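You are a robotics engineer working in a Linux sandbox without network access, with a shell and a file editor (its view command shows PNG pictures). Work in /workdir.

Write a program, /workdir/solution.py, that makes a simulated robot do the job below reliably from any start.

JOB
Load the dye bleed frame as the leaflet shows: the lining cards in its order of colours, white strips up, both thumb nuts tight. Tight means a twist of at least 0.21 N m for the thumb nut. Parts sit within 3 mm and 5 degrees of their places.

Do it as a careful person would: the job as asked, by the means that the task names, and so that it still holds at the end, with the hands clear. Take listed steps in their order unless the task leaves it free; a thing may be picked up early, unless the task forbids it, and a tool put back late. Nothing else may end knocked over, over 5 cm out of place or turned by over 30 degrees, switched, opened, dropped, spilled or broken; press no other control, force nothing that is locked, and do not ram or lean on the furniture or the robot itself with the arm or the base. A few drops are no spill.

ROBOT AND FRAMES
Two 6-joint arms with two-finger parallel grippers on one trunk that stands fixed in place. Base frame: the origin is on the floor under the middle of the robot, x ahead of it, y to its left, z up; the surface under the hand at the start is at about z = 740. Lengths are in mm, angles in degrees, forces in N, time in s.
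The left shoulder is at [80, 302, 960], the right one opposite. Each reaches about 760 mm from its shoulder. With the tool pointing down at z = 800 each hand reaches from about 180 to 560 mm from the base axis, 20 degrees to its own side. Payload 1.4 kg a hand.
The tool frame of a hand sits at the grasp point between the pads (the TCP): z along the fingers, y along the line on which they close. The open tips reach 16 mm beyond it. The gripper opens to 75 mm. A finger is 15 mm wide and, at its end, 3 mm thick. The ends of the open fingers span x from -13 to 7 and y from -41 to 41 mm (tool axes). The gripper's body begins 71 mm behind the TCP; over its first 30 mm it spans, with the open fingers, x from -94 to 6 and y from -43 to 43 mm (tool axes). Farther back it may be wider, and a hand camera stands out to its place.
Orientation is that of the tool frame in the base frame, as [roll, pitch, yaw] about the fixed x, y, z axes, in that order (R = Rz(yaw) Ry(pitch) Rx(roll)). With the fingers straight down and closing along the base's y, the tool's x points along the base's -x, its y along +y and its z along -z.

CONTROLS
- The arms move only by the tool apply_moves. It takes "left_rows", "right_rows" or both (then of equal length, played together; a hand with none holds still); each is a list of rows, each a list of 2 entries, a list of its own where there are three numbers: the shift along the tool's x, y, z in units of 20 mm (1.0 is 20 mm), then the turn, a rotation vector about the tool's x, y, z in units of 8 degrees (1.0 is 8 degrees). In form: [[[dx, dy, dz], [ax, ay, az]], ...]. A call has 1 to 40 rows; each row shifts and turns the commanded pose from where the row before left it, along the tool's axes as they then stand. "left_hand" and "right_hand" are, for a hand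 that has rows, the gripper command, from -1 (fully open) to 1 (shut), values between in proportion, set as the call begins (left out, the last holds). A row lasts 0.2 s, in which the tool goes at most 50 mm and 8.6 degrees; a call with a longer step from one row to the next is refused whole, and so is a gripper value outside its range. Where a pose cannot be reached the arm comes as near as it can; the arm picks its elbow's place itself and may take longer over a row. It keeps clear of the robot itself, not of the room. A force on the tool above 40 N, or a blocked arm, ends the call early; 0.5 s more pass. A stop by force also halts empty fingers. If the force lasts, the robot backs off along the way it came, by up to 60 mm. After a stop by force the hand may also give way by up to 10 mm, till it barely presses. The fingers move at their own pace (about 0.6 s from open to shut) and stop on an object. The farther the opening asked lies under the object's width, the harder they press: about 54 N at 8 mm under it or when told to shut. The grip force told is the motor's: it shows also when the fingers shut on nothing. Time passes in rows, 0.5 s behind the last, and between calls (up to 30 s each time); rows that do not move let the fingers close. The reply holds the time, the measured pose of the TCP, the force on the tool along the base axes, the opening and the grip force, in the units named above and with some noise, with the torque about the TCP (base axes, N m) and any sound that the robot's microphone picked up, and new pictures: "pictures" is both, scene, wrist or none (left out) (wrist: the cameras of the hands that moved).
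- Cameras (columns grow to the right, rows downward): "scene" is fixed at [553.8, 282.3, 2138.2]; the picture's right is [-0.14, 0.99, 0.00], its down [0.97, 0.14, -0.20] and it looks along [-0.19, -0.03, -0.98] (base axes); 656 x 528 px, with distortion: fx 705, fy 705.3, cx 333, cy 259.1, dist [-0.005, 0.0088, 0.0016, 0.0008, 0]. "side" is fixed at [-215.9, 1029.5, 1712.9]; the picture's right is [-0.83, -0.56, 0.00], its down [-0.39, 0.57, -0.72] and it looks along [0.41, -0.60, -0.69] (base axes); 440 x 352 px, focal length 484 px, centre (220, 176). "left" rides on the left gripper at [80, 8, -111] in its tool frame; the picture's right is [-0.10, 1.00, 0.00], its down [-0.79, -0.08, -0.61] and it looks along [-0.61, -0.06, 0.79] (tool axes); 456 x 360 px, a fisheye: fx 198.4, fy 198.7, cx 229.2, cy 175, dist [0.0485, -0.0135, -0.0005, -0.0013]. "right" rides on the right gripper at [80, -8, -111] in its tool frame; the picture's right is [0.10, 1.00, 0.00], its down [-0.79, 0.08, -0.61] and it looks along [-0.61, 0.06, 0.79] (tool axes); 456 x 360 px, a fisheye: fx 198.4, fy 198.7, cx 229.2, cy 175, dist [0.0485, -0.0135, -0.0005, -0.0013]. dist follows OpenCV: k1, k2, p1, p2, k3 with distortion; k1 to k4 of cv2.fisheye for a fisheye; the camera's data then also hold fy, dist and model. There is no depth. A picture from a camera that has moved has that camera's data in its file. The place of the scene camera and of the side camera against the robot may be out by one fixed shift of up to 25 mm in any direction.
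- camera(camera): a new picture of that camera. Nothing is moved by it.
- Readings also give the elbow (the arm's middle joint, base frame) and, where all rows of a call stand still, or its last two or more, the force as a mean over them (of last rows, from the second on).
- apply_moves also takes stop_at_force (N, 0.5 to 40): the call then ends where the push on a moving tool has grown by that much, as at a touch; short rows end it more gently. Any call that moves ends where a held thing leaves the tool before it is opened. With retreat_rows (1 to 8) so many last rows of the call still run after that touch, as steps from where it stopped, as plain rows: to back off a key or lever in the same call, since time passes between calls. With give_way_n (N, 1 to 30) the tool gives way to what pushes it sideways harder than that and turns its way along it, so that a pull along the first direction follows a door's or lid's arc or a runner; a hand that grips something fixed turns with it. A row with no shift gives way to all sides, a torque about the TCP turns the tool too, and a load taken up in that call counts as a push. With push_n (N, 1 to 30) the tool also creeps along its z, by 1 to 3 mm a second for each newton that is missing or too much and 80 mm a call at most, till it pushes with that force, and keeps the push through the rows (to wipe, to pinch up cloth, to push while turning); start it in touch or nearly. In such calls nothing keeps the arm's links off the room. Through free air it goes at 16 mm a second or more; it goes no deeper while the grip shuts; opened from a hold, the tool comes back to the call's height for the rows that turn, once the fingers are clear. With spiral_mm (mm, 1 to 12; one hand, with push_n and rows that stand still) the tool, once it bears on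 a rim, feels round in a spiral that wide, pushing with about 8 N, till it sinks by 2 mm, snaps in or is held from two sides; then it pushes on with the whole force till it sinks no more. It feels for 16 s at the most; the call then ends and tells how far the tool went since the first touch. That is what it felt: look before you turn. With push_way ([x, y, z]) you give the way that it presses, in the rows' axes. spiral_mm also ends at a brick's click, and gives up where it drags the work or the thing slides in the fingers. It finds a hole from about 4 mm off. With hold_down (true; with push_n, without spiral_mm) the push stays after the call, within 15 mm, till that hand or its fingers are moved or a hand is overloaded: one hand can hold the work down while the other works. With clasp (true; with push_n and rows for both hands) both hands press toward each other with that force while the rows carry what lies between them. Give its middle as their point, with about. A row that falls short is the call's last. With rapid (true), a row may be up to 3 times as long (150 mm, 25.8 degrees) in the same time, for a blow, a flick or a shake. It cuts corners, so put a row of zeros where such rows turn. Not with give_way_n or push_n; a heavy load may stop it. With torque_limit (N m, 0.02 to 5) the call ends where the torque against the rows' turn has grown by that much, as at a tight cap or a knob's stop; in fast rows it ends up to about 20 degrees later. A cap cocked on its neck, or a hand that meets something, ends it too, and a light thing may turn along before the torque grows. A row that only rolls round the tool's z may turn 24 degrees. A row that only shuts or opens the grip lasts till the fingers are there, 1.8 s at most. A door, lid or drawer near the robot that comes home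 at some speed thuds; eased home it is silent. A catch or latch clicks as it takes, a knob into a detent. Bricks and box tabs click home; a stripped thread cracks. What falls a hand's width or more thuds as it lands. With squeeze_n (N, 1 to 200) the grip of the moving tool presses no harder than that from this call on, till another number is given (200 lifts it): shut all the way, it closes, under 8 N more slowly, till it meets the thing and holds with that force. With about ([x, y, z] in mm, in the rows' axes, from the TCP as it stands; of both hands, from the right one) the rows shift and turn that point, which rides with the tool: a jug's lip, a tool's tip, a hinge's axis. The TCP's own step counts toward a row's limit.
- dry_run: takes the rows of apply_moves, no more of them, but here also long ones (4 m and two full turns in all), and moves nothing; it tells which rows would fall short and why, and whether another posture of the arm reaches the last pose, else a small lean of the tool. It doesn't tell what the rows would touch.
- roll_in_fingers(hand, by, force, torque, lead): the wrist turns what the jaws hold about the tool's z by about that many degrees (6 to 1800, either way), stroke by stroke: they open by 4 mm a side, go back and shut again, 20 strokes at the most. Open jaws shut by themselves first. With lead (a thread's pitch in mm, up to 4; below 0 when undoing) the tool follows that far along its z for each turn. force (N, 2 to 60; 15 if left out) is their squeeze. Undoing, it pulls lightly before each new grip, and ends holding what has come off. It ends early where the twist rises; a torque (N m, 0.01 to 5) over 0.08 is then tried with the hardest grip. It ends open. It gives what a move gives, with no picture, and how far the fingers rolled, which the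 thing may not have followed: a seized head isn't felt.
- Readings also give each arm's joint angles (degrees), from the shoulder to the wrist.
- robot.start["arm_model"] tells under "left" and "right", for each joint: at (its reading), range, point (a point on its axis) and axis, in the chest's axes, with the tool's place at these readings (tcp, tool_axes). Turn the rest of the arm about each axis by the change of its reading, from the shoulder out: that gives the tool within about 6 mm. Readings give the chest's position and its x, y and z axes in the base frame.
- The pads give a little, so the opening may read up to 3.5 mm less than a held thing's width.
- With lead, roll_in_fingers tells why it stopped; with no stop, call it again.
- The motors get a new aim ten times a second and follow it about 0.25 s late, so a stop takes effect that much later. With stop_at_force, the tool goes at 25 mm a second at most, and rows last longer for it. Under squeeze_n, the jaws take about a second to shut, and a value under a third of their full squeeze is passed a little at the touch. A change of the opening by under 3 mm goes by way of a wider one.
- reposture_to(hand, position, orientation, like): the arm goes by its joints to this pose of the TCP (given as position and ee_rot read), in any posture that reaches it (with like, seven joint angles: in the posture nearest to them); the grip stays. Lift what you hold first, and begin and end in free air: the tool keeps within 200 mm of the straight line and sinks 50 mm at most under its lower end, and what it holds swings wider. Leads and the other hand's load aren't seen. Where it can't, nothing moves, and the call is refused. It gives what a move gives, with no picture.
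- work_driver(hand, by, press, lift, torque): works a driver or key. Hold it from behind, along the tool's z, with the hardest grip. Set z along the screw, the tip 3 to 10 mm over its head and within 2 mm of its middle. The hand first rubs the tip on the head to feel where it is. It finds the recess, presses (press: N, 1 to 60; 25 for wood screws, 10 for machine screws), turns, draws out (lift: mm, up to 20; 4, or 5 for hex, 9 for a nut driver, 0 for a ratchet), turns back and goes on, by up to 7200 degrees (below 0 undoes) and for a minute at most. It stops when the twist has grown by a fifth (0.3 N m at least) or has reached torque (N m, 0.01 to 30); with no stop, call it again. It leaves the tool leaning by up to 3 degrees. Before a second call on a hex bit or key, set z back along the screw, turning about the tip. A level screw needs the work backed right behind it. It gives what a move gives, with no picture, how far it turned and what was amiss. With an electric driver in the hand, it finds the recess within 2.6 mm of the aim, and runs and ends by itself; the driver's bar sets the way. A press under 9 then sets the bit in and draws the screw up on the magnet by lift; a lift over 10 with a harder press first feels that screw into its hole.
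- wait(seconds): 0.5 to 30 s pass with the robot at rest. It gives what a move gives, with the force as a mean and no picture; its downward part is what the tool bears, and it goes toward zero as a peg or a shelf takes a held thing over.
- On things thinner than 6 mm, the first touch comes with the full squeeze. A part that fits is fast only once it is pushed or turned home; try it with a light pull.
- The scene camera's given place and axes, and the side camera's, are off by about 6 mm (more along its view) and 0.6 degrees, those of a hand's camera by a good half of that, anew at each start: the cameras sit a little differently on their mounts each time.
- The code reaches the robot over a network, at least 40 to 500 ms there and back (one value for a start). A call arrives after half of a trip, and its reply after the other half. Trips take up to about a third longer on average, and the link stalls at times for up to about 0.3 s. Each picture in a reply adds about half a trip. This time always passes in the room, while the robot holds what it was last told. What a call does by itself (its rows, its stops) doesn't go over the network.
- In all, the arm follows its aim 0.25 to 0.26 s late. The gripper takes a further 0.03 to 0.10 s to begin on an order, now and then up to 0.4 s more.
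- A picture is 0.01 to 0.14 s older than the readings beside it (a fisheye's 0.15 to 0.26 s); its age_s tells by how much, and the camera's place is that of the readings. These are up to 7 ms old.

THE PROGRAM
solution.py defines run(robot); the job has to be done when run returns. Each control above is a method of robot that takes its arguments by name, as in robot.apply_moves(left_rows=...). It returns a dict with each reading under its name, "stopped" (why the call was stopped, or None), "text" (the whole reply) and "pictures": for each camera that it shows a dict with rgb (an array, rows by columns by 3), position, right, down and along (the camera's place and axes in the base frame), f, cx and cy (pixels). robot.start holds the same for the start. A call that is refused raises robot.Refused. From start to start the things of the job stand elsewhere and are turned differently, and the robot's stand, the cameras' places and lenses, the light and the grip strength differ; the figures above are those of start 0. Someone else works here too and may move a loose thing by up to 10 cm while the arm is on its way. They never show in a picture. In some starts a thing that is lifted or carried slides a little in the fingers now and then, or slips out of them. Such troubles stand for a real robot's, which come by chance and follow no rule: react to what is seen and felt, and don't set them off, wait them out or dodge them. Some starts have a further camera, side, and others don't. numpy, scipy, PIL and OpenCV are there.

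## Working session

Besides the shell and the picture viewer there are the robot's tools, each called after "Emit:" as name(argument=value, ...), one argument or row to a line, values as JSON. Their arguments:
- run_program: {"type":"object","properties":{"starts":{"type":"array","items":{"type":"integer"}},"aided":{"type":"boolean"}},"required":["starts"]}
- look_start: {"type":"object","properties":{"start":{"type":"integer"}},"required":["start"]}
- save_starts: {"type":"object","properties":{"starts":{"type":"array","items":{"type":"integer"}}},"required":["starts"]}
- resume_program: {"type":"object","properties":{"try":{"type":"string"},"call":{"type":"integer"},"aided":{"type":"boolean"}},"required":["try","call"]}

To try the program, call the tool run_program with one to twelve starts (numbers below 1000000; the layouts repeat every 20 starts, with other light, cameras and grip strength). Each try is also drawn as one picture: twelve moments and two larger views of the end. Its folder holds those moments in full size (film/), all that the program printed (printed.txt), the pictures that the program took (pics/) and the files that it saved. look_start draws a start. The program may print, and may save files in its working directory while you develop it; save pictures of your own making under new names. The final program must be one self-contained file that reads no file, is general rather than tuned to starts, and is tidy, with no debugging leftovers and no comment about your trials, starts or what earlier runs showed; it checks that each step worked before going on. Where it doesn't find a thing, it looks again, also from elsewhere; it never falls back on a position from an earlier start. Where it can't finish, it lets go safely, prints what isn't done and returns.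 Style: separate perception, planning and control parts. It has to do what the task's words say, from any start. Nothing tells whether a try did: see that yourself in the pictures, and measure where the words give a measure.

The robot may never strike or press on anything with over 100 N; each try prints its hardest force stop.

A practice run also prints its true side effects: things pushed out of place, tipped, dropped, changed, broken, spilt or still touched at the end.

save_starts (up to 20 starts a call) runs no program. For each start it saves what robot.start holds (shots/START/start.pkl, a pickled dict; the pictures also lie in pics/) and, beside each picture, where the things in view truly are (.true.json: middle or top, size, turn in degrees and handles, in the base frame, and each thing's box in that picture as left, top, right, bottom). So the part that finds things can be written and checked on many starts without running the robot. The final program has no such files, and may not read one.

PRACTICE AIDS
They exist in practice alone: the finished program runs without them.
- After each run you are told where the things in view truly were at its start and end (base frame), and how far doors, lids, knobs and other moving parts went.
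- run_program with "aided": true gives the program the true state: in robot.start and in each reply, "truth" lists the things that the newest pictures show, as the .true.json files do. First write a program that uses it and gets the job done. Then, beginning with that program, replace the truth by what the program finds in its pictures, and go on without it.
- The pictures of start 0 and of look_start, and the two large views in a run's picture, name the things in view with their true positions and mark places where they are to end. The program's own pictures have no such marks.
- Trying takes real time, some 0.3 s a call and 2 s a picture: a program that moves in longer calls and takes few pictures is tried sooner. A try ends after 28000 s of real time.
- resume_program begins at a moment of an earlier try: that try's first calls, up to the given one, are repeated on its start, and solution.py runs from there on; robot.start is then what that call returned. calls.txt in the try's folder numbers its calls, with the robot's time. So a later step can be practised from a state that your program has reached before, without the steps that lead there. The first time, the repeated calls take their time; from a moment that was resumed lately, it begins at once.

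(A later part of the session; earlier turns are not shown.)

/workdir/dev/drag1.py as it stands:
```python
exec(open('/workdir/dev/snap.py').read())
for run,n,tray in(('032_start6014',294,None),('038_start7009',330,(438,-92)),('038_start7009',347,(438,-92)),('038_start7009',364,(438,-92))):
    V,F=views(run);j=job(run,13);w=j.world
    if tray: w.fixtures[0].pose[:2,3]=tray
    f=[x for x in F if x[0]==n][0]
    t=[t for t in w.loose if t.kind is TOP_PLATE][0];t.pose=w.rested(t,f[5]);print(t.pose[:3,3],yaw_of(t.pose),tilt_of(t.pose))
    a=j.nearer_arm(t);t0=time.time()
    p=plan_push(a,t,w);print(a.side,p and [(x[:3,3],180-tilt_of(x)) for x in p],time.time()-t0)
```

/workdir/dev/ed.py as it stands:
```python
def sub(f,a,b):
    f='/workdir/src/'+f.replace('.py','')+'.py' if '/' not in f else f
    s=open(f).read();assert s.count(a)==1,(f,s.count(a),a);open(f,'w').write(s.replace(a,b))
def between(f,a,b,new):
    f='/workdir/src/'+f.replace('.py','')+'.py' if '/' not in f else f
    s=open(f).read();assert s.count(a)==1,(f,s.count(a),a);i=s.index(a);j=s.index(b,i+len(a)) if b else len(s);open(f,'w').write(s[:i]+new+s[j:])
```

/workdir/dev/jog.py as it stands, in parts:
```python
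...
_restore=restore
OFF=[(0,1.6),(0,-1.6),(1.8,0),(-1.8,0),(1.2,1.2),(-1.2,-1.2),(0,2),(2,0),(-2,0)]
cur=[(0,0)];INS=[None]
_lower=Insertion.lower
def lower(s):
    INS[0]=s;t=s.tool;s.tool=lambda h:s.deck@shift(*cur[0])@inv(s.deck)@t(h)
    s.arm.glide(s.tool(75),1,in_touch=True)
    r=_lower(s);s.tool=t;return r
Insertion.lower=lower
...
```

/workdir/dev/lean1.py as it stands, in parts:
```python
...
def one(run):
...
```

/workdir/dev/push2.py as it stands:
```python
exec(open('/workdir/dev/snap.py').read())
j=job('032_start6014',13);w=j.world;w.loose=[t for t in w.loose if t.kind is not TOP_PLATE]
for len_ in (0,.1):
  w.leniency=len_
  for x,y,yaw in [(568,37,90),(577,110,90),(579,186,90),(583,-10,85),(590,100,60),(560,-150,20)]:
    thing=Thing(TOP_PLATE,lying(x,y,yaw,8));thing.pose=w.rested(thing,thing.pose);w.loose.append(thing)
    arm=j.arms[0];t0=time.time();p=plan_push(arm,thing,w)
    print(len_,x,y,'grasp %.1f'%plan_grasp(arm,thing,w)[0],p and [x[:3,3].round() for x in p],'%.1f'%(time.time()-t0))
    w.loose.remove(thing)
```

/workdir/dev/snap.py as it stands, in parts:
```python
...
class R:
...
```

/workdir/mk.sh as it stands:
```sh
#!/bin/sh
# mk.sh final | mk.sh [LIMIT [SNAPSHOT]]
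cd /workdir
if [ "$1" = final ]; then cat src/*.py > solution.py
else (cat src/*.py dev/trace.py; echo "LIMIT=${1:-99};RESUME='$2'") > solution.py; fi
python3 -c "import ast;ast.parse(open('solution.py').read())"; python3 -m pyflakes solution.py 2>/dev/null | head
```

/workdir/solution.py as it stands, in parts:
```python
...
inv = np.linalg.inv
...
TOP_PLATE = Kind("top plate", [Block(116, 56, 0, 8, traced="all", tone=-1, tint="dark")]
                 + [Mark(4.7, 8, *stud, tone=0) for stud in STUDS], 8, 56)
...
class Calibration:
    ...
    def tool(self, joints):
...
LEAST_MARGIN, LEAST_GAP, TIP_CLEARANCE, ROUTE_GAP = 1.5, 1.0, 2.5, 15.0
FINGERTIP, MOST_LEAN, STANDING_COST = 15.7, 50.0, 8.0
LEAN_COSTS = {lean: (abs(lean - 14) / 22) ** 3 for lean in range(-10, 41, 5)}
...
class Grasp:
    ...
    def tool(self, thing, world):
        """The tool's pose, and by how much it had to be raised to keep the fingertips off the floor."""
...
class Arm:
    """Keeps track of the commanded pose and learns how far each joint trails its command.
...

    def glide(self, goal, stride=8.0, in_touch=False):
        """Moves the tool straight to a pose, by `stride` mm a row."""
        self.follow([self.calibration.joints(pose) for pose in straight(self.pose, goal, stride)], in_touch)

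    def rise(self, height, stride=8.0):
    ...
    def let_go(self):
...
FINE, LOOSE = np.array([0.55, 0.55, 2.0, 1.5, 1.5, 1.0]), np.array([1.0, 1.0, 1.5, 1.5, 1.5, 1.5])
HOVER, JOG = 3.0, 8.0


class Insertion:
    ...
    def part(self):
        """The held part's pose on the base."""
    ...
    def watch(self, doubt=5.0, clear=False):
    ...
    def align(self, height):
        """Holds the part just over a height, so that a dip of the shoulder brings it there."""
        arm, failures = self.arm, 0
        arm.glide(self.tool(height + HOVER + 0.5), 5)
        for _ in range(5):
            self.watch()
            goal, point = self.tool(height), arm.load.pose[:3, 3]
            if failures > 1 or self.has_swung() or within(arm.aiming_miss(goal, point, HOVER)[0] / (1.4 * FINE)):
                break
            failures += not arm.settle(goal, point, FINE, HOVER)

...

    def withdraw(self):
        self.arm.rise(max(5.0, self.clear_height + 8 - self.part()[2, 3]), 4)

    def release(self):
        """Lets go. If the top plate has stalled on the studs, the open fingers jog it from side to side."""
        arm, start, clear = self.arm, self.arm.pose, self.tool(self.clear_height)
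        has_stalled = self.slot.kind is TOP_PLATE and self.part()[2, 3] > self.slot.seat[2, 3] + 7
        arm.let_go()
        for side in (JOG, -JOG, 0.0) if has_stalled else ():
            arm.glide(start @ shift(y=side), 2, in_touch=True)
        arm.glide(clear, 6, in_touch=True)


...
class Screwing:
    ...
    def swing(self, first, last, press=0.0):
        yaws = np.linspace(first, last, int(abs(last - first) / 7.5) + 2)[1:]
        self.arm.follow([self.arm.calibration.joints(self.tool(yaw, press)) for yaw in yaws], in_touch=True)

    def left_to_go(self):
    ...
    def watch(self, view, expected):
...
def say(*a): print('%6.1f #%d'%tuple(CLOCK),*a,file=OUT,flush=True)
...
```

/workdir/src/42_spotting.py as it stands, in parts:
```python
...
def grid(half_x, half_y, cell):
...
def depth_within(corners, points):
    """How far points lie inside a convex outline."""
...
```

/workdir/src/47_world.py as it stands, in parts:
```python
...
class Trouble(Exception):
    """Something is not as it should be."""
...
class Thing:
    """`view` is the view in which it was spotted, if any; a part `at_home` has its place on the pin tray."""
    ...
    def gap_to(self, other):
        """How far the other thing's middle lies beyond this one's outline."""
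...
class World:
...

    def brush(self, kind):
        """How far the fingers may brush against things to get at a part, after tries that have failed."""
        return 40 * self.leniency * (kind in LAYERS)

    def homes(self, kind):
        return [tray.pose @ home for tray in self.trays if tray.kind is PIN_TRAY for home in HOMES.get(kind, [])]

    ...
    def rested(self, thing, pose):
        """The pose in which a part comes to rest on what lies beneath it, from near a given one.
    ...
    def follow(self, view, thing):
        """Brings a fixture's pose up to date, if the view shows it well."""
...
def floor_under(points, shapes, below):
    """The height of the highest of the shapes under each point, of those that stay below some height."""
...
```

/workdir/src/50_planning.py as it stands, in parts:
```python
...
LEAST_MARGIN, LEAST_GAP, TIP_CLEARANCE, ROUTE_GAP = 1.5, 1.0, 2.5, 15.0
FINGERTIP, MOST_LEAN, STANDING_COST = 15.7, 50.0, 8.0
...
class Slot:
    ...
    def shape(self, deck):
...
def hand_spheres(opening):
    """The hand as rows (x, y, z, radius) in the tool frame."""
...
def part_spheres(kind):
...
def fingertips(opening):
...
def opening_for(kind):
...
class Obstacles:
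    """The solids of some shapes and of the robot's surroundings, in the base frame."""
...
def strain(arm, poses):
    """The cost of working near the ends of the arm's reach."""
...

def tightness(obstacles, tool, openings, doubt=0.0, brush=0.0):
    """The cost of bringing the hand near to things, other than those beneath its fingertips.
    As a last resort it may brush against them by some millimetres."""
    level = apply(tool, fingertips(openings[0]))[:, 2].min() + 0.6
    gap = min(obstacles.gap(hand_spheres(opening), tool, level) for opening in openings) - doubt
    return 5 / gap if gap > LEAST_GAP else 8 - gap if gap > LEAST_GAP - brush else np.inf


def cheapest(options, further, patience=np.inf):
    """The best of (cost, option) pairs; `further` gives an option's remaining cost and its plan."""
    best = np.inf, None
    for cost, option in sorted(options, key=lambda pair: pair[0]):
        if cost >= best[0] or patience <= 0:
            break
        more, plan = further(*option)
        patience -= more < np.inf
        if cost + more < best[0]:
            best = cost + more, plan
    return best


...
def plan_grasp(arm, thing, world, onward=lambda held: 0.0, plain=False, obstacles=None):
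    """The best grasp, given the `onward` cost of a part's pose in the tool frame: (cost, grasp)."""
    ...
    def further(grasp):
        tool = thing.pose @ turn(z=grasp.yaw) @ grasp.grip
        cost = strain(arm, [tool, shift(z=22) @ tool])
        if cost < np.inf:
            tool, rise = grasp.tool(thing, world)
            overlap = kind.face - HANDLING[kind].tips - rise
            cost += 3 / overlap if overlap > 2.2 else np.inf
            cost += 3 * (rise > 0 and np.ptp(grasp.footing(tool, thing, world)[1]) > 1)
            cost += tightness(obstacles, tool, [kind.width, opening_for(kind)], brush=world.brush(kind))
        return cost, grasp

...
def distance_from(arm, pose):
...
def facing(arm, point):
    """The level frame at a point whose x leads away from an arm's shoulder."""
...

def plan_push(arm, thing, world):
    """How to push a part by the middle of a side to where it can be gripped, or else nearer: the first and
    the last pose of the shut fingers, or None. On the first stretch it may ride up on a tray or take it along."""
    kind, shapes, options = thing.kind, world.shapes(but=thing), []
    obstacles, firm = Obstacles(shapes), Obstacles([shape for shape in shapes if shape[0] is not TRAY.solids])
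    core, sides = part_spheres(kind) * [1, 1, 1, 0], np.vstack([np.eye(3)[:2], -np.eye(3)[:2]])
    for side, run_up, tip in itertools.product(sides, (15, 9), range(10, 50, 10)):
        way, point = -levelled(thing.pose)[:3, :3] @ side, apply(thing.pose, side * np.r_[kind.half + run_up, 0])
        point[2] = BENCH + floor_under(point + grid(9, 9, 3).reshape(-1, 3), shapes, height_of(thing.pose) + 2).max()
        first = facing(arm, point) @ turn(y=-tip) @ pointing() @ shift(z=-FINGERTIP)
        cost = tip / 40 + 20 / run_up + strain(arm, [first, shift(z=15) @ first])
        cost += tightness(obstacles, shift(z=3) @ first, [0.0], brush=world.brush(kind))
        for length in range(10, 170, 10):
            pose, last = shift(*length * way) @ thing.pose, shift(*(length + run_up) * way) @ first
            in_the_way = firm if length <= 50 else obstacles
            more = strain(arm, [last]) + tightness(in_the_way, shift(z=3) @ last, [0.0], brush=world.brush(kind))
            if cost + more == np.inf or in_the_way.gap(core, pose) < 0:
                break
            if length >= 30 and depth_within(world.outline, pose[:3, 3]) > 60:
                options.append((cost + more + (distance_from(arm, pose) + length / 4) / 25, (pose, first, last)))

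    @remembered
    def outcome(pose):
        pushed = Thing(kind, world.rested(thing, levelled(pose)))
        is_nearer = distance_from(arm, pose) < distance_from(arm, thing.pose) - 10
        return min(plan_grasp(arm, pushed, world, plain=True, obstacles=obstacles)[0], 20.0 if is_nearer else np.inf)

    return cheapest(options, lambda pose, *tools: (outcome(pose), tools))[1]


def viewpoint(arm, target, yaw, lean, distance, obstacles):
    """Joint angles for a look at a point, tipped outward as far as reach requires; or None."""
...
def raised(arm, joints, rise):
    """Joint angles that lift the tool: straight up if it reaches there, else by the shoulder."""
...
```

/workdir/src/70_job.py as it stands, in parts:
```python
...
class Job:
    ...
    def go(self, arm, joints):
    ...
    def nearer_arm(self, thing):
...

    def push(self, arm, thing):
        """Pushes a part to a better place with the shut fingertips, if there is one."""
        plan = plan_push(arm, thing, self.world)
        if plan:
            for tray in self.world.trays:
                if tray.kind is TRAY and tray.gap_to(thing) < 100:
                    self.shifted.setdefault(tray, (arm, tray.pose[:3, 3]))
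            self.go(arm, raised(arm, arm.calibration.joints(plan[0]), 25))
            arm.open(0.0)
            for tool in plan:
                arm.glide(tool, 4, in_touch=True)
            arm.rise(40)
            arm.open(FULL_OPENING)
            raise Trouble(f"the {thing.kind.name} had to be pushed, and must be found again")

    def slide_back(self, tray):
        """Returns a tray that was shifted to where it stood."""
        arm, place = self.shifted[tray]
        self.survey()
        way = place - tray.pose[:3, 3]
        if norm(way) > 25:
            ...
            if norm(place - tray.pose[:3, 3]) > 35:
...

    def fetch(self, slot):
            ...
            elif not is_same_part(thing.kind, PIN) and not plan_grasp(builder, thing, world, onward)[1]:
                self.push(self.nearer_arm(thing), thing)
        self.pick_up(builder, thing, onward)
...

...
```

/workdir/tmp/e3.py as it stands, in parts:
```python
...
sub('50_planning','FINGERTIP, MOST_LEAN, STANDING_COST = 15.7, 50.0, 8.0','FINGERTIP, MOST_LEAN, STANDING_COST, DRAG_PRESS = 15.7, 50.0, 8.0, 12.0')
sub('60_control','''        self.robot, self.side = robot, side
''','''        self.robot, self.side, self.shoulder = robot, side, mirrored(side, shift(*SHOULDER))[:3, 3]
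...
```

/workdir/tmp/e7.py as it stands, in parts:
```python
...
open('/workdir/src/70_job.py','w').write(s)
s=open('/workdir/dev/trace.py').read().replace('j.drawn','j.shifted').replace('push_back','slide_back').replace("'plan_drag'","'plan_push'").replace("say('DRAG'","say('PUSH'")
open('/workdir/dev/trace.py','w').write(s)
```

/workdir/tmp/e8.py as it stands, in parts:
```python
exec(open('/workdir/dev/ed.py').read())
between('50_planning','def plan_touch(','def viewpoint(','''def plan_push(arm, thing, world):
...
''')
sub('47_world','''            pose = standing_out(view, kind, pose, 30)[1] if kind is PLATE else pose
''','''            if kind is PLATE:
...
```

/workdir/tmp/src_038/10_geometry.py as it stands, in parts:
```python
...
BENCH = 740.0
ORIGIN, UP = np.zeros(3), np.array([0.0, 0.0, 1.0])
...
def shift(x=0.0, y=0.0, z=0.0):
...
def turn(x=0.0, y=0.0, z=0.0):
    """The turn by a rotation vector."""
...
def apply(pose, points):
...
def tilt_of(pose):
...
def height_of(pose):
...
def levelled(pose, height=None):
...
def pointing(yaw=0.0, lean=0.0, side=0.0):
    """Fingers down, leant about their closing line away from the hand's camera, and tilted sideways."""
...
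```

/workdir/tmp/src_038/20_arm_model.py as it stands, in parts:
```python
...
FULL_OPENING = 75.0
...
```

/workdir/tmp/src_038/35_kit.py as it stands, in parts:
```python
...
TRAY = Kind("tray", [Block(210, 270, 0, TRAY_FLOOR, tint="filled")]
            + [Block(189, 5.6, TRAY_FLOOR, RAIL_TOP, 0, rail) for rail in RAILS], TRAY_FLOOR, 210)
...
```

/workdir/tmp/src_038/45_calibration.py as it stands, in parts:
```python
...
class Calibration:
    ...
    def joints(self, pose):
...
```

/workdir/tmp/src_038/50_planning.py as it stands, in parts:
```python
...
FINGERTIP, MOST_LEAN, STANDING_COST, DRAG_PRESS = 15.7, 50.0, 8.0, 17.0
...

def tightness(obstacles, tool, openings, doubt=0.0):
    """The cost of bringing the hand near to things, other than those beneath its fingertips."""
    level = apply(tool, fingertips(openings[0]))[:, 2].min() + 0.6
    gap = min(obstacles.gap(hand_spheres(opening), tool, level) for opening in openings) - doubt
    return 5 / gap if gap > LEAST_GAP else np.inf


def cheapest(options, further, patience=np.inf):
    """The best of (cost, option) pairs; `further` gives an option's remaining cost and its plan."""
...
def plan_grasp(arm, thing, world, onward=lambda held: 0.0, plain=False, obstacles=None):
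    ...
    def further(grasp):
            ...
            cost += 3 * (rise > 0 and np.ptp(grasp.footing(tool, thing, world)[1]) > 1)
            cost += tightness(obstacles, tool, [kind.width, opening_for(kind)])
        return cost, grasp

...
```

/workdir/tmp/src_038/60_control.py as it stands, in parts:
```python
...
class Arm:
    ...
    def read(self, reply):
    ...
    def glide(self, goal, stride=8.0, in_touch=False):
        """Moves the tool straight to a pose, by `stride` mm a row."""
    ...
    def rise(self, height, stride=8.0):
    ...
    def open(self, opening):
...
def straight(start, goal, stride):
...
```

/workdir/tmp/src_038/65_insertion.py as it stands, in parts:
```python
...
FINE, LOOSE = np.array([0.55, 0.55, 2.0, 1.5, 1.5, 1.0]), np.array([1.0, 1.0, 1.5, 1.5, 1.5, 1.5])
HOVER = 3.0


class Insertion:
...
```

```bash
cd /workdir; grep -n "def plan_drag" -A26 tmp/src_038/50_planning.py; grep -n "def drag" -A20 tmp/src_038/70_job.py; grep -n "DRAG\|TROUBLE\|level top\|DRAW" runs/037_start6014/out.txt | cut -c1-170 | head; grep -n "DRAG\|TROUBLE\|DRAW" runs/038_start7009/out.txt | cut -c1-190 | tail -22; grep -n "PUSH" dev/trace.py
```

```text
357:def plan_drag(arm, thing, world):
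358-    """How to drag a part to where it can be gripped, or else nearer: the tool's first and last pose, or None."""
359-    obstacles, core = Obstacles(world.shapes(but=thing)), part_spheres(thing.kind) * [1, 1, 1, 0]
360-    first, least_gap, options = plan_touch(arm, thing, obstacles), min(1.0, obstacles.gap(core, thing.pose)) - 0.5, []
361-    for angle in np.arange(0, 360, 22.5):
362-        for length in range(10, 170, 10):
363-            pose = shift(*length * turn(z=angle)[:3, 0]) @ thing.pose
364-            if obstacles.gap(core, pose) < least_gap or depth_within(world.outline, pose[:3, 3]) < 60:
365-                break
366-            if length % 40 == 0:
367-                options.append((distance_from(arm, pose) / 50, (Thing(thing.kind, world.rested(thing, pose)),)))
368-
369-    def further(moved):
370-        last = plan_touch(arm, moved, obstacles)
371-        cost = min(plan_grasp(arm, moved, world, plain=True, obstacles=obstacles)[0], 20.0)
372-        return np.inf if last is None else cost, (first, last)
373-
374-    return None if first is None else cheapest(options, further)[1]
375-
376-
377-def viewpoint(arm, target, yaw, lean, distance, obstacles):
378-    """Joint angles for a look at a point, tipped outward as far as reach requires; or None."""
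379-    for tip in range(0, 55, 5):
380-        tool = facing(arm, target) @ turn(y=-tip) @ pointing(yaw, lean) @ shift(-10, 0, -distance)
381-        joints = arm.calibration.joints(tool)
382-        if joint_margin(joints) > 2 * LEAST_MARGIN and obstacles.gap(hand_spheres(FULL_OPENING), tool) > 20:
383-            return joints
236:    def drag(self, arm, thing):
237-        """Drags a part to a better place if there is one, with the shut fingertips pressed on it."""
238-        plan = plan_drag(arm, thing, self.world)
239-        if plan:
240-            self.go(arm, raised(arm, arm.calibration.joints(plan[0]), 25))
241-            arm.open(0.0)
242-            first, last = (shift(z=-DRAG_PRESS) @ tool for tool in plan)
243-            arm.glide(first, 3, in_touch=True)
244-            arm.follow([arm.calibration.joints(pose) for pose in straight(first, last, 4)], in_touch=True)
245-            arm.rise(40)
246-            arm.open(FULL_OPENING)
247-            raise Trouble(f"the {thing.kind.name} had to be dragged, and must be found again")
248-
249-    def push_back(self, tray):
250-        """Returns a tray that was drawn nearer to where it stood."""
251-        arm, place = self.drawn[tray]
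252-        self.survey()
253-        way = place - tray.pose[:3, 3]
254-        if norm(way) > 25:
255-            self.slide(arm, tray, [share * way for share in (1.1, 0.7)])
256-            if norm(place - tray.pose[:3, 3]) > 35:
3: 890.2 #492     level top plate [-3.87  1.82  2.71  1.12  1.24 -1.11] sup 0.77 ev 73 z 9.1 v002
4: 890.2 #492 DRAG left top plate [array([566.31,  37.03, 768.24]), array([567.59, 194.49, 763.46])]
8: 910.9 #498 !!! TROUBLE the top plate had to be dragged, and must be found again
12: 928.6 #503     level top plate [-2.32  0.61  4.34  0.1   1.03  0.73] sup 0.75 ev 61 z 4.3 v004
13: 928.6 #503     level top plate [1.15 2.1  4.3  0.11 1.02 2.45] sup 0.74 ev 61 z 4.3 v005
14: 928.6 #503 DRAG left top plate [array([572.44, 138.19, 765.16]), array([465.48, 182.6 , 763.7 ])]
18: 947.5 #509 !!! TROUBLE the top plate had to be dragged, and must be found again
23: 965.7 #515     level top plate [-1.07  1.44  1.3   0.04  0.85  0.06] sup 0.79 ev 84 z 1.3 v007
24: 968.4 #517     level top plate [-1.09 -0.34  0.44 -0.22 -0.07 -0.01] sup 0.82 ev 87 z 0.4 v008
548: 925.5 #570 !!! TROUBLE the left arm was stopped: stopped in row 2 (left hand): the held thing left the tool; the commanded pose is now the measured one
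559: 959.8 #584 DRAW left
608:1056.6 #643 DRAW right
620:1114.1 #674 !!! TROUBLE the left arm was stopped: stopped in row 10 (left hand): the held thing left the tool; the commanded pose is now the measured one
638:1167.6 #694 !!! TROUBLE the top plate is not where it was
652:1208.6 #707 DRAG right top plate [array([560.87, -92.45, 772.18]), array([ 562.15, -131.68,  773.23])]
653:1223.5 #713 !!! TROUBLE the top plate had to be dragged, and must be found again
666:1263.3 #726 DRAG right top plate [array([563.94, -98.2 , 771.12]), array([ 565.21, -137.44,  772.03])]
667:1277.5 #732 !!! TROUBLE the top plate had to be dragged, and must be found again
680:1317.5 #745 DRAG right top plate [array([ 569.62, -105.07,  769.92]), array([ 570.86, -144.33,  770.69])]
681:1331.9 #751 !!! TROUBLE the top plate had to be dragged, and must be found again
695:1371.7 #764 DRAG right top plate [array([ 565.83, -107.16,  771.12]), array([ 567.1 , -146.42,  772.03])]
696:1386.2 #770 !!! TROUBLE the top plate had to be dragged, and must be found again
709:1426.2 #783 DRAG right top plate [array([ 574.38, -108.66,  769.02]), array([ 574.35, -148.31,  769.29])]
710:1440.1 #789 !!! TROUBLE the top plate had to be dragged, and must be found again
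723:1480.2 #802 DRAG right top plate [array([ 575.22, -110.75,  769.02]), array([560.7 , -74.07, 771.55])]
724:1494.1 #808 !!! TROUBLE the top plate had to be dragged, and must be found again
737:1534.1 #821 DRAG right top plate [array([ 575.31, -108.21,  769.02]), array([ 575.28, -147.86,  769.29])]
738:1548.1 #827 !!! TROUBLE the top plate had to be dragged, and must be found again
116:wrapf(G,'plan_push',lambda r,a,t,w:say('PUSH',a.side,t.kind.name,r and [x[:3,3] for x in r]))
```

```bash
cd /workdir; grep -n "DRAG_PRESS =\|DRAG_PRESS," tmp/src_038/*.py; grep -n "def plan_touch" -A12 tmp/src_038/50_planning.py; python3 - <<'EOF'
exec(open('/workdir/dev/ed.py').read())
between('50_planning','def plan_push(','def viewpoint(','''def contacts(thing, shapes):
    """Where fingertips can shove a part, as rows (point, way, run-up): behind the middle of a side or,
    without a run-up, on the face of a part that lies flat."""
    rows = [(apply(thing.pose, thing.kind.face * UP), turn(z=yaw)[:3, 0], 0.0)
            for yaw in range(0, 360, 20) if tilt_of(thing.pose) < 8]
    for side in np.vstack([np.eye(3)[:2], -np.eye(3)[:2]]):
        point = apply(thing.pose, side * np.r_[thing.kind.half + RUN_UP, 0])
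        point[2] = BENCH + floor_under(point + grid(9, 9, 3).reshape(-1, 3), shapes, height_of(thing.pose) + 2).max()
        rows.append((point, -levelled(thing.pose)[:3, :3] @ side, RUN_UP))
    return rows


def plan_shove(arm, thing, world):
    """How to shove a part to where it can be gripped, or else nearer: the first and the last pose of the
    shut fingers, or None. On the first stretch it may ride up on a tray or take it along."""
    kind, shapes, options = thing.kind, world.shapes(but=thing), []
    obstacles, firm = Obstacles(shapes), Obstacles([shape for shape in shapes if shape[0] is not TRAY.solids])
    core = part_spheres(kind) * [1, 1, 1, 0]
    for (point, way, run_up), tip in itertools.product(contacts(thing, shapes), range(10, 50, 10)):
        first = facing(arm, point) @ turn(y=-tip) @ pointing() @ shift(z=-FINGERTIP)
        cost = tip / 40 + tightness(obstacles, shift(z=3) @ first, [0.0]) + strain(arm, [first, shift(z=15) @ first])
        for length in range(10, 130, 10):
            pose, last = shift(*length * way) @ thing.pose, shift(*(length + run_up) * way) @ first
            in_the_way = firm if run_up and length <= 50 else obstacles
            more = strain(arm, [last]) + tightness(in_the_way, shift(z=3) @ last, [0.0])
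            if cost + more == np.inf or in_the_way.gap(core, pose) < 0:
                break
            if length >= 30 and depth_within(world.outline, pose[:3, 3]) > 60:
                tools = [shift(z=0 if run_up else -DRAG_PRESS) @ tool for tool in (first, last)]
                options.append((cost + more + (distance_from(arm, pose) + length / 4) / 25, (pose, *tools)))

    @remembered
    def outcome(pose):
        shoved = Thing(kind, world.rested(thing, levelled(pose)))
        is_nearer = distance_from(arm, pose) < distance_from(arm, thing.pose) - 10
        return min(plan_grasp(arm, shoved, world, plain=True, obstacles=obstacles)[0], 20.0 if is_nearer else np.inf)

    return cheapest(options, lambda pose, *tools: (outcome(pose), tools))[1]


''')
between('50_planning','def tightness(','def cheapest(','''def tightness(obstacles, tool, openings, doubt=0.0):
    """The cost of bringing the hand near to things, other than those beneath its fingertips."""
    level = apply(tool, fingertips(openings[0]))[:, 2].min() + 0.6
    gap = min(obstacles.gap(hand_spheres(opening), tool, level) for opening in openings) - doubt
    return 5 / gap if gap > LEAST_GAP else np.inf


''')
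sub('50_planning','''[kind.width, opening_for(kind)], brush=world.brush(kind))''','''[kind.width, opening_for(kind)])''')
between('47_world','''    def brush(self, kind):''','''    def homes(self, kind):''','')
between('70_job','    def push(self, arm, thing):','    def slide_back','''    def shove(self, arm, thing):
        """Shoves a part to a better place with the shut fingertips, if there is one."""
        plan = plan_shove(arm, thing, self.world)
        if plan:
            for tray in self.world.trays:
                if tray.kind is TRAY and tray.gap_to(thing) < 100:
                    self.shifted.setdefault(tray, (arm, tray.pose[:3, 3]))
            self.go(arm, raised(arm, arm.calibration.joints(plan[0]), 30))
            arm.open(0.0)
            arm.glide(plan[0], 3, in_touch=True)
            arm.follow([arm.calibration.joints(tool) for tool in straight(*plan, 4)], in_touch=True)
            arm.rise(40)
            arm.open(FULL_OPENING)
            raise Trouble(f"the {thing.kind.name} had to be shoved, and must be found again")

''')
sub('70_job','self.push(self.nearer_arm(thing), thing)','self.shove(self.nearer_arm(thing), thing)')
sub('/workdir/dev/trace.py',"'plan_push'","'plan_shove'")
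EOF
```

```text
tmp/src_038/50_planning.py:7:FINGERTIP, MOST_LEAN, STANDING_COST, DRAG_PRESS = 15.7, 50.0, 8.0, 17.0
347:def plan_touch(arm, thing, obstacles):
348-    """The pose in which the shut fingertips rest on a part's middle, tipped outward as far as reach requires."""
349-    middle = apply(thing.pose, thing.kind.face * UP)
350-    for tip in range(0, 45, 5):
351-        tool = facing(arm, middle) @ turn(y=-tip) @ pointing() @ shift(z=-FINGERTIP)
352-        if strain(arm, [shift(z=-DRAG_PRESS) @ tool, shift(z=10) @ tool]) < 1:
353-            return tool if tightness(obstacles, tool, [0.0]) < np.inf else None
354-    return None
355-
356-
357-def plan_drag(arm, thing, world):
358-    """How to drag a part to where it can be gripped, or else nearer: the tool's first and last pose, or None."""
359-    obstacles, core = Obstacles(world.shapes(but=thing)), part_spheres(thing.kind) * [1, 1, 1, 0]
```

```bash
cd /workdir; python3 - <<'EOF'
exec(open('/workdir/dev/ed.py').read())
sub('50_planning','FINGERTIP, MOST_LEAN, STANDING_COST = 15.7, 50.0, 8.0','FINGERTIP, MOST_LEAN, STANDING_COST, RUN_UP, DRAG_PRESS = 15.7, 50.0, 8.0, 15.0, 17.0')
sub('50_planning','''        cost = tip / 40 + tightness(obstacles, shift(z=3) @ first, [0.0]) + strain(arm, [first, shift(z=15) @ first])
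''','''        press = shift(z=0 if run_up else -DRAG_PRESS)
        cost = tip / 40 + strain(arm, [press @ first, shift(z=15) @ first])
        cost += tightness(obstacles, shift(z=3) @ first, [0.0])
''')
sub('50_planning','''            more = strain(arm, [last]) + tightness''','''            more = strain(arm, [press @ last]) + tightness''')
sub('50_planning','''                tools = [shift(z=0 if run_up else -DRAG_PRESS) @ tool for tool in (first, last)]
                options.append((cost + more + (distance_from(arm, pose) + length / 4) / 25, (pose, *tools)))
''','''                more += (distance_from(arm, pose) + length / 4) / 25
                options.append((cost + more, (pose, press @ first, press @ last)))
''')
EOF
sed -i 's/plan_push/plan_shove/; s/for len_ in (0,.1)/for len_ in (0,)/' dev/push2.py; python3 dev/push2.py; sed -i 's/plan_push/plan_shove/' dev/drag1.py; python3 dev/drag1.py;  ./mk.sh 99; cat dev/jog.py >> solution.py
```

```text
0 568 37 grasp inf [array([562., -32., 758.]), array([561.,  63., 758.])] 0.3
0 577 110 grasp inf [array([572., 112., 748.]), array([480., 189., 748.])] 0.3
0 579 186 grasp inf [array([574., 187., 746.]), array([454., 187., 746.])] 0.6
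0 583 -10 grasp inf None 0.1
0 590 100 grasp inf None 0.2
0 560 -150 grasp inf None 0.1
[569.17  34.13 747.62] 91.24499054360962 14.833910091096595
left [(array([564.21, -34.5 , 757.6 ]), np.float64(30.0)), (array([561.28, 100.47, 757.6 ]), np.float64(30.0))] 0.14817166328430176
[557.94 -90.04 751.58] 92.33392354836545 17.10812100915498
right [(array([591.7 , -91.27, 753.6 ]), np.float64(30.0)), (array([526.76, -93.92, 753.6 ]), np.float64(30.0))] 0.09598159790039062
[ 572.34 -103.26  748.54] 92.681068566186 13.464984369346512
right [(array([ 606.72, -103.93,  753.6 ]), np.float64(30.0)), (array([ 541.79, -106.97,  753.6 ]), np.float64(30.0))] 0.04506707191467285
[ 577.39 -106.88  746.52] 92.47273402284239 14.620873988631672
right [(array([ 611.55, -107.67,  753.6 ]), np.float64(30.0)), (array([ 546.61, -110.47,  753.6 ]), np.float64(30.0))] 0.04307270050048828
```

```bash
cd /workdir; python3 - <<'EOF'
exec(open('/workdir/dev/ed.py').read())
sub('50_planning','''    core = part_spheres(kind) * [1, 1, 1, 0]
    for (point''','''    core = part_spheres(kind) * [1, 1, 1, 0]
    least_gap = min(0.0, obstacles.gap(core, thing.pose) - 0.5)
    for (point''')
sub('50_planning','in_the_way.gap(core, pose) < 0:','in_the_way.gap(core, pose) < least_gap:')
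EOF
python3 dev/push2.py; ./mk.sh 99; cat dev/jog.py >> solution.py
```

```text
0 568 37 grasp inf [array([562., -32., 758.]), array([561.,  63., 758.])] 0.3
0 577 110 grasp inf [array([572., 112., 748.]), array([480., 189., 748.])] 0.3
0 579 186 grasp inf [array([574., 187., 746.]), array([454., 187., 746.])] 0.6
0 583 -10 grasp inf [array([575.,  -5., 746.]), array([554., 113., 746.])] 0.3
0 590 100 grasp inf [array([583., 104., 751.]), array([470., 145., 751.])] 0.4
0 560 -150 grasp inf None 0.1
```

Emit:
resume_program(
  try="032_start6014",
  call=504,
)

```text
start 6014: the program ran to its end; ended at 1748 s after 487 calls; force stops 0; side effects: none; picture: runs/046_start6014/film.png
truly, at the start (base frame, mm): frame base middle [452.0, 313.0, 783.0], turned 100.0 degrees; red lining card middle [417.0, -81.0, 753.0], turned -89.0 degrees; acrylic plate middle [289.0, 525.0, 755.0], turned -99.0 degrees; green lining card middle [314.0, 27.0, 753.0], turned -89.0 degrees; acrylic plate middle [306.0, 634.0, 755.0], turned -99.0 degrees; yellow lining card middle [414.0, 29.0, 753.0], turned -89.0 degrees; acrylic plate middle [388.0, 510.0, 755.0], turned -99.0 degrees; acrylic plate middle [487.0, 494.0, 755.0], turned -99.0 degrees; purple lining card middle [317.0, -83.0, 753.0], turned -89.0 degrees; guide pin middle [341.0, 315.0, 774.0], turned -89.0 degrees; guide pin middle [342.0, 271.0, 774.0], turned -89.0 degrees; guide pin middle [343.0, 227.0, 774.0], turned -89.0 degrees; acrylic plate middle [405.0, 618.0, 755.0], turned -99.0 degrees; guide pin middle [344.0, 183.0, 774.0], turned -89.0 degrees; brass washer middle [295.0, 278.0, 753.0], turned -89.0 degrees; brass washer middle [296.0, 218.0, 753.0], turned -89.0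 degrees
truly, at the end (base frame, mm): frame base middle [452.0, 313.0, 783.0], turned 100.0 degrees; red lining card middle [451.0, 313.0, 765.0], turned -80.0 degrees; acrylic plate middle [451.0, 313.0, 761.0], turned 101.0 degrees; green lining card middle [451.0, 314.0, 774.0], turned -80.0 degrees; acrylic plate middle [454.0, 314.0, 778.0], turned 100.0 degrees; yellow lining card middle [454.0, 315.0, 783.0], turned -80.0 degrees; acrylic plate middle [450.0, 313.0, 770.0], turned 100.0 degrees; acrylic plate middle [451.0, 312.0, 796.0], turned 100.0 degrees; purple lining card middle [451.0, 313.0, 792.0], turned -79.0 degrees; guide pin middle [412.0, 334.0, 774.0], turned 145.0 degrees; guide pin middle [482.0, 346.0, 774.0], turned 179.0 degrees; guide pin middle [422.0, 280.0, 774.0], turned -22.0 degrees; acrylic plate middle [454.0, 314.0, 787.0], turned 100.0 degrees; guide pin middle [492.0, 293.0, 774.0], turned -91.0 degrees; brass washer middle [295.0, 278.0, 753.0], turned -89.0 degrees; brass washer middle [296.0, 218.0, 753.0], turned -89.0 degrees
Trouble: the top plate had to be shoved, and must be found again.
Trouble: the top plate had to be shoved, and must be found again.
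```

```bash
cd /workdir; cut -c1-130 runs/046_start6014/out.txt | grep "ROUND\|let go\|JOG\|PUSH\|pick"; grep "seated top\|JOG" runs/046_start6014/out.txt | grep -A1 JOG | grep -v JOG | grep -o " z .*"
```

```text
 889.5 #492 PUSH left top plate [array([565.31, -34.33, 757.6 ]), array([562.29, 100.64, 757.6 ])]
 924.7 #503 PUSH left top plate [array([572.78, 152.45, 745.75]), array([452.78, 152.45, 745.75])]
 951.7 #512 pick left top plate [558.24 152.39 740.  ]
1000.1 #539   let go at [   0.05    0.48   68.61   -0.1     0.67 -179.87] [-2.9 -0.1  4.1]
1002.8 #541 BEFORE JOG z 68.7 sup 0.91
1012.3 #546 ROUND (0, 1.6)
1072.0 #580   let go at [ -0.01   0.61  68.44  -0.07   0.02 179.96] [-2.2  0.2  6.6]
1074.5 #582 BEFORE JOG z 68.7 sup 0.82
1084.0 #587 ROUND (0, -1.6)
1142.2 #621   let go at [  -0.41    0.55   58.53   -0.01    1.2  -179.88] [0.5 1.  0. ]
1144.9 #623 BEFORE JOG z 58.1 sup 0.88
1148.0 #625 ROUND (1.8, 0)
1218.4 #668   let go at [  0.02   0.63  68.68   0.08  -0.7  179.82] [-2.2 -0.3  5.1]
1221.0 #670 BEFORE JOG z 68.8 sup 0.88
1247.5 #682 ROUND trouble the top plate does not sit right
1249.2 #683 ROUND (-1.8, 0)
1308.1 #719   let go at [   0.15    0.43   68.59    0.32   -0.1  -179.89] [-1.5  0.5  5.2]
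1310.9 #721 BEFORE JOG z 68.9 sup 0.91
1337.8 #733 ROUND trouble the top plate does not sit right
1339.4 #734 ROUND (1.2, 1.2)
1414.7 #782   let go at [   0.14    0.3    68.74   -0.1     0.23 -179.88] [-2.6 -0.6  5.4]
1417.1 #784 BEFORE JOG z 69.0 sup 0.95
1443.1 #796 ROUND trouble the top plate does not sit right
1444.9 #797 ROUND (-1.2, -1.2)
1502.2 #832   let go at [  -0.37    0.59   58.     -0.05    0.59 -179.93] [0.5 0.1 2. ]
1504.6 #834 BEFORE JOG z 58.2 sup 0.87
1507.8 #836 ROUND (0, 2)
1569.5 #872   let go at [   0.01    0.35   68.53   -0.21   -0.13 -179.99] [-1.2 -1.   6.5]
1572.3 #874 BEFORE JOG z 68.8 sup 0.94
1598.8 #886 ROUND trouble the top plate does not sit right
1600.5 #887 ROUND (2, 0)
1662.5 #925   let go at [  0.13   0.37  68.76   0.3    0.1  179.84] [-2.  -0.3  4.1]
1665.2 #927 BEFORE JOG z 58.1 sup 0.86
1674.6 #932 ROUND (-2, 0)
1735.8 #967   let go at [  -0.42    0.37   66.91   -0.09   -0.33 -179.61] [-1.3  0.5  3.6]
1738.7 #969 BEFORE JOG z 58.1 sup 0.89
 z 58.3 v022
 z 58.9 v043
 z 58.9 v064
 z 69.6 v089
 z 69.8 v118
 z 69.9 v155
 z 59.0 v186
 z 69.9 v207
 z 58.6 v236
 z 58.6 v257
```

```bash
cd /workdir; python3 - <<'EOF'
exec(open('/workdir/dev/ed.py').read())
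between('65_insertion','''    def release(self):''','''

# ====''','''    def release(self):
        clear = self.tool(self.clear_height)
        self.arm.let_go()
        self.arm.glide(clear, 6, in_touch=True)
''')
sub('65_insertion','HOVER, JOG = 3.0, 8.0\n','HOVER = 3.0\nJOGS = [(-4, 0), (4, 0), (-4, -3), (4, 3), (4, -3), (-4, 3), (0, -4), (0, 4)]\n')
sub('65_insertion','''        self.watch()
        leeway =''','''        if slot.kind is TOP_PLATE:
            self.jog(height)
        self.watch()
        leeway =''')
sub('65_insertion','''    def withdraw(self):''','''    def jog(self, height):
        """Sways a part that has stalled on the studs to and fro, pressing lightly, till it sinks."""
        middle = last = self.tool(height)
        for x, y in JOGS + [(0, 0)]:
            has_sunk = self.part()[2, 3] < max(height + 2.5, self.slot.seat[2, 3] + 7)
            goal = middle if has_sunk else self.deck @ shift(x, y) @ inv(self.deck) @ middle
            if goal is not last:
                self.arm.trace(straight(last, goal, 0.8))
            last = goal

    def withdraw(self):''')
sub('60_control','''        self.follow([self.calibration.joints(pose) for pose in straight(self.pose, goal, stride)], in_touch)
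''','''        self.trace(straight(self.pose, goal, stride), in_touch)
''')
sub('60_control','''    def glide(self''','''    def trace(self, poses, in_touch=True):
        """Moves the tool through poses, one row each."""
        self.follow([self.calibration.joints(pose) for pose in poses], in_touch)

    def glide(self''')
sub('70_job','''            arm.follow([arm.calibration.joints(tool) for tool in straight(*plan, 4)], in_touch=True)
''','''            arm.trace(straight(*plan, 4))
''')
sub('65_insertion','''        self.arm.follow([self.arm.calibration.joints(self.tool(yaw, press)) for yaw in yaws], in_touch=True)
''','''        self.arm.trace([self.tool(yaw, press) for yaw in yaws])
''')
sub('/workdir/dev/jog.py','OFF=[(0,1.6),(0,-1.6),(1.8,0),(-1.8,0),(1.2,1.2),(-1.2,-1.2),(0,2),(2,0),(-2,0)]','OFF=[(0,1.6),(1.8,0),(1.2,1.2),(0,2)]')
sub('/workdir/dev/jog.py','''    r=_lower(s);s.tool=t;return r''','''    j=s.jog;s.jog=lambda h:(setattr(s,'tool',t),j(h));r=_lower(s);s.tool=t;return r
_tr=Arm.trace
def tr(a,p,in_touch=True):
    _tr(a,p,in_touch)
    if INS[0]: say('  JOGGED',INS[0].part()[:3,3],a.force)
Arm.trace=tr''')
EOF
./mk.sh 99; cat dev/jog.py >> solution.py
```

```text
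(no output)
```

Emit:
resume_program(
  try="032_start6014",
  call=504,
)

```text
start 6014: the program ran to its end; ended at 1312 s after 231 calls; force stops 0; side effects: none; picture: runs/047_start6014/film.png
truly, at the start (base frame, mm): frame base middle [452.0, 313.0, 783.0], turned 100.0 degrees; red lining card middle [417.0, -81.0, 753.0], turned -89.0 degrees; acrylic plate middle [289.0, 525.0, 755.0], turned -99.0 degrees; green lining card middle [314.0, 27.0, 753.0], turned -89.0 degrees; acrylic plate middle [306.0, 634.0, 755.0], turned -99.0 degrees; yellow lining card middle [414.0, 29.0, 753.0], turned -89.0 degrees; acrylic plate middle [388.0, 510.0, 755.0], turned -99.0 degrees; acrylic plate middle [487.0, 494.0, 755.0], turned -99.0 degrees; purple lining card middle [317.0, -83.0, 753.0], turned -89.0 degrees; guide pin middle [341.0, 315.0, 774.0], turned -89.0 degrees; guide pin middle [342.0, 271.0, 774.0], turned -89.0 degrees; guide pin middle [343.0, 227.0, 774.0], turned -89.0 degrees; acrylic plate middle [405.0, 618.0, 755.0], turned -99.0 degrees; guide pin middle [344.0, 183.0, 774.0], turned -89.0 degrees; brass washer middle [295.0, 278.0, 753.0], turned -89.0 degrees; brass washer middle [296.0, 218.0, 753.0], turned -89.0 degrees
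truly, at the end (base frame, mm): frame base middle [452.0, 313.0, 783.0], turned 100.0 degrees; red lining card middle [452.0, 313.0, 765.0], turned -80.0 degrees; acrylic plate middle [451.0, 313.0, 761.0], turned 101.0 degrees; green lining card middle [452.0, 314.0, 774.0], turned -80.0 degrees; acrylic plate middle [454.0, 314.0, 778.0], turned 100.0 degrees; yellow lining card middle [454.0, 315.0, 783.0], turned -80.0 degrees; acrylic plate middle [451.0, 313.0, 770.0], turned 100.0 degrees; acrylic plate middle [451.0, 313.0, 796.0], turned 100.0 degrees; purple lining card middle [451.0, 314.0, 792.0], turned -79.0 degrees; guide pin middle [412.0, 334.0, 774.0], turned 145.0 degrees; guide pin middle [482.0, 346.0, 774.0], turned 179.0 degrees; guide pin middle [422.0, 280.0, 774.0], turned -22.0 degrees; acrylic plate middle [454.0, 314.0, 787.0], turned 100.0 degrees; guide pin middle [492.0, 293.0, 774.0], turned -91.0 degrees; brass washer middle [295.0, 278.0, 753.0], turned -89.0 degrees; brass washer middle [296.0, 218.0, 753.0], turned -89.0 degrees
Trouble: the top plate had to be shoved, and must be found again.
Trouble: the top plate had to be shoved, and must be found again.
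```

```bash
cd /workdir; cut -c1-130 runs/047_start6014/out.txt | grep "ROUND\|let go\|JOG\|PUSH\|pick"
```

```text
 889.8 #492 PUSH left top plate [array([565.1 , -34.61, 757.6 ]), array([562.07, 100.36, 757.6 ])]
 925.2 #503 PUSH left top plate [array([573.44, 152.79, 745.75]), array([453.44, 152.79, 745.75])]
 952.1 #512 pick left top plate [560.62 151.95 740.  ]
 999.5 #540   JOGGED [ 0.59  0.6  74.01] [ 1.6  0.  -1.9]
1001.1 #541   JOGGED [-0.5   0.87 69.4 ] [-0.1  0.2  6. ]
1006.5 #544   JOGGED [-1.02 -0.23 68.66] [0.7 0.9 1.9]
1009.5 #545   JOGGED [ 1.7   0.72 59.57] [ 0.4 -1.4 -0.8]
1011.3 #546   JOGGED [-0.55  0.1  60.2 ] [-0.2 -0.5 -2. ]
1012.3 #547   let go at [ -0.31   0.59  59.68   0.42   0.36 179.91] [-1.  -0.1 -2.4]
1015.1 #549 BEFORE JOG z 58.4 sup 0.89
1018.3 #551 ROUND (0, 1.6)
1072.4 #582   JOGGED [-0.42  0.66 72.45] [ 1.6  0.3 -1.6]
1074.0 #583   JOGGED [-0.23  0.39 69.12] [0.  0.3 6.9]
1079.5 #586   JOGGED [-2.39  0.3  69.13] [-2.8  1.3  5. ]
1082.6 #587   JOGGED [ 0.49  0.48 63.48] [ 0.5 -0.8 -1.8]
1084.6 #588   JOGGED [-1.39  0.14 58.65] [-2.2  0.  -0.5]
1085.6 #589   let go at [  -0.38    0.21   58.37   -0.67    0.19 -179.84] [-2.5  0.2  0.6]
1088.4 #591 BEFORE JOG z 58.0 sup 0.89
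1091.7 #593 ROUND (1.8, 0)
1146.7 #624   JOGGED [ 0.98  1.21 71.96] [-0.1  0.5 -0.4]
1148.3 #625   JOGGED [ 1.3   1.12 69.34] [1.3 0.  7.2]
1153.9 #628   JOGGED [-1.56  0.73 66.58] [-0.6  0.7  2.7]
1155.9 #629   JOGGED [-0.33  0.93 60.7 ] [-0.1 -0.1  0.7]
1157.0 #630   let go at [ -1.32   0.56  59.89   0.21  -0.96 179.86] [ 0.3 -0.4  1.1]
1159.6 #632 BEFORE JOG z 58.4 sup 0.91
1162.9 #634 ROUND (1.2, 1.2)
1218.9 #666   JOGGED [ 0.7   0.32 73.43] [ 4.  -0.7 -1.1]
1220.7 #667   JOGGED [ 0.84  0.42 69.36] [ 0.6 -0.4  7.7]
1225.8 #670   JOGGED [-1.75  0.27 69.51] [0.1 2.4 7.1]
1228.6 #671   JOGGED [ 0.89  0.13 69.54] [ 1.5 -1.1  5.1]
1231.6 #672   JOGGED [-2.63  0.19 58.87] [-1.8 -0.6  0.5]
1233.9 #673   JOGGED [-0.17  0.2  59.43] [ 2.6 -0.6 -1.6]
1234.9 #674   let go at [ -0.75   0.65  58.69  -0.05   0.33 179.99] [ 2.7  0.3 -2. ]
1237.5 #676 BEFORE JOG z 58.4 sup 0.87
1240.7 #678 ROUND (0, 2)
1293.2 #707   JOGGED [-0.04  1.71 71.26] [ 0.6 -0.1 -1.6]
1294.8 #708   JOGGED [-0.1   1.36 69.58] [ 0.9 -0.5  7.8]
1300.1 #711   JOGGED [-2.23  0.8  69.64] [-0.6  0.7  5.2]
1303.3 #712   JOGGED [ 0.14  1.1  64.15] [-0.6 -1.1  0.1]
1305.1 #713   JOGGED [-1.73  0.5  59.42] [-1.5  0.3 -1. ]
1306.1 #714   let go at [  -0.25    0.12   58.57   -0.86    0.75 -179.73] [-2.2  0.3 -1. ]
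1308.8 #716 BEFORE JOG z 58.2 sup 0.88
```

```bash
cd /workdir; python3 dev/lint.py; rm -rf tmp/src_048; cp -r src tmp/src_048; ./mk.sh 99
```

```text
undefined set()
unused set()
unknown attrs set()
unread attrs set()
long [] lines 2635
```

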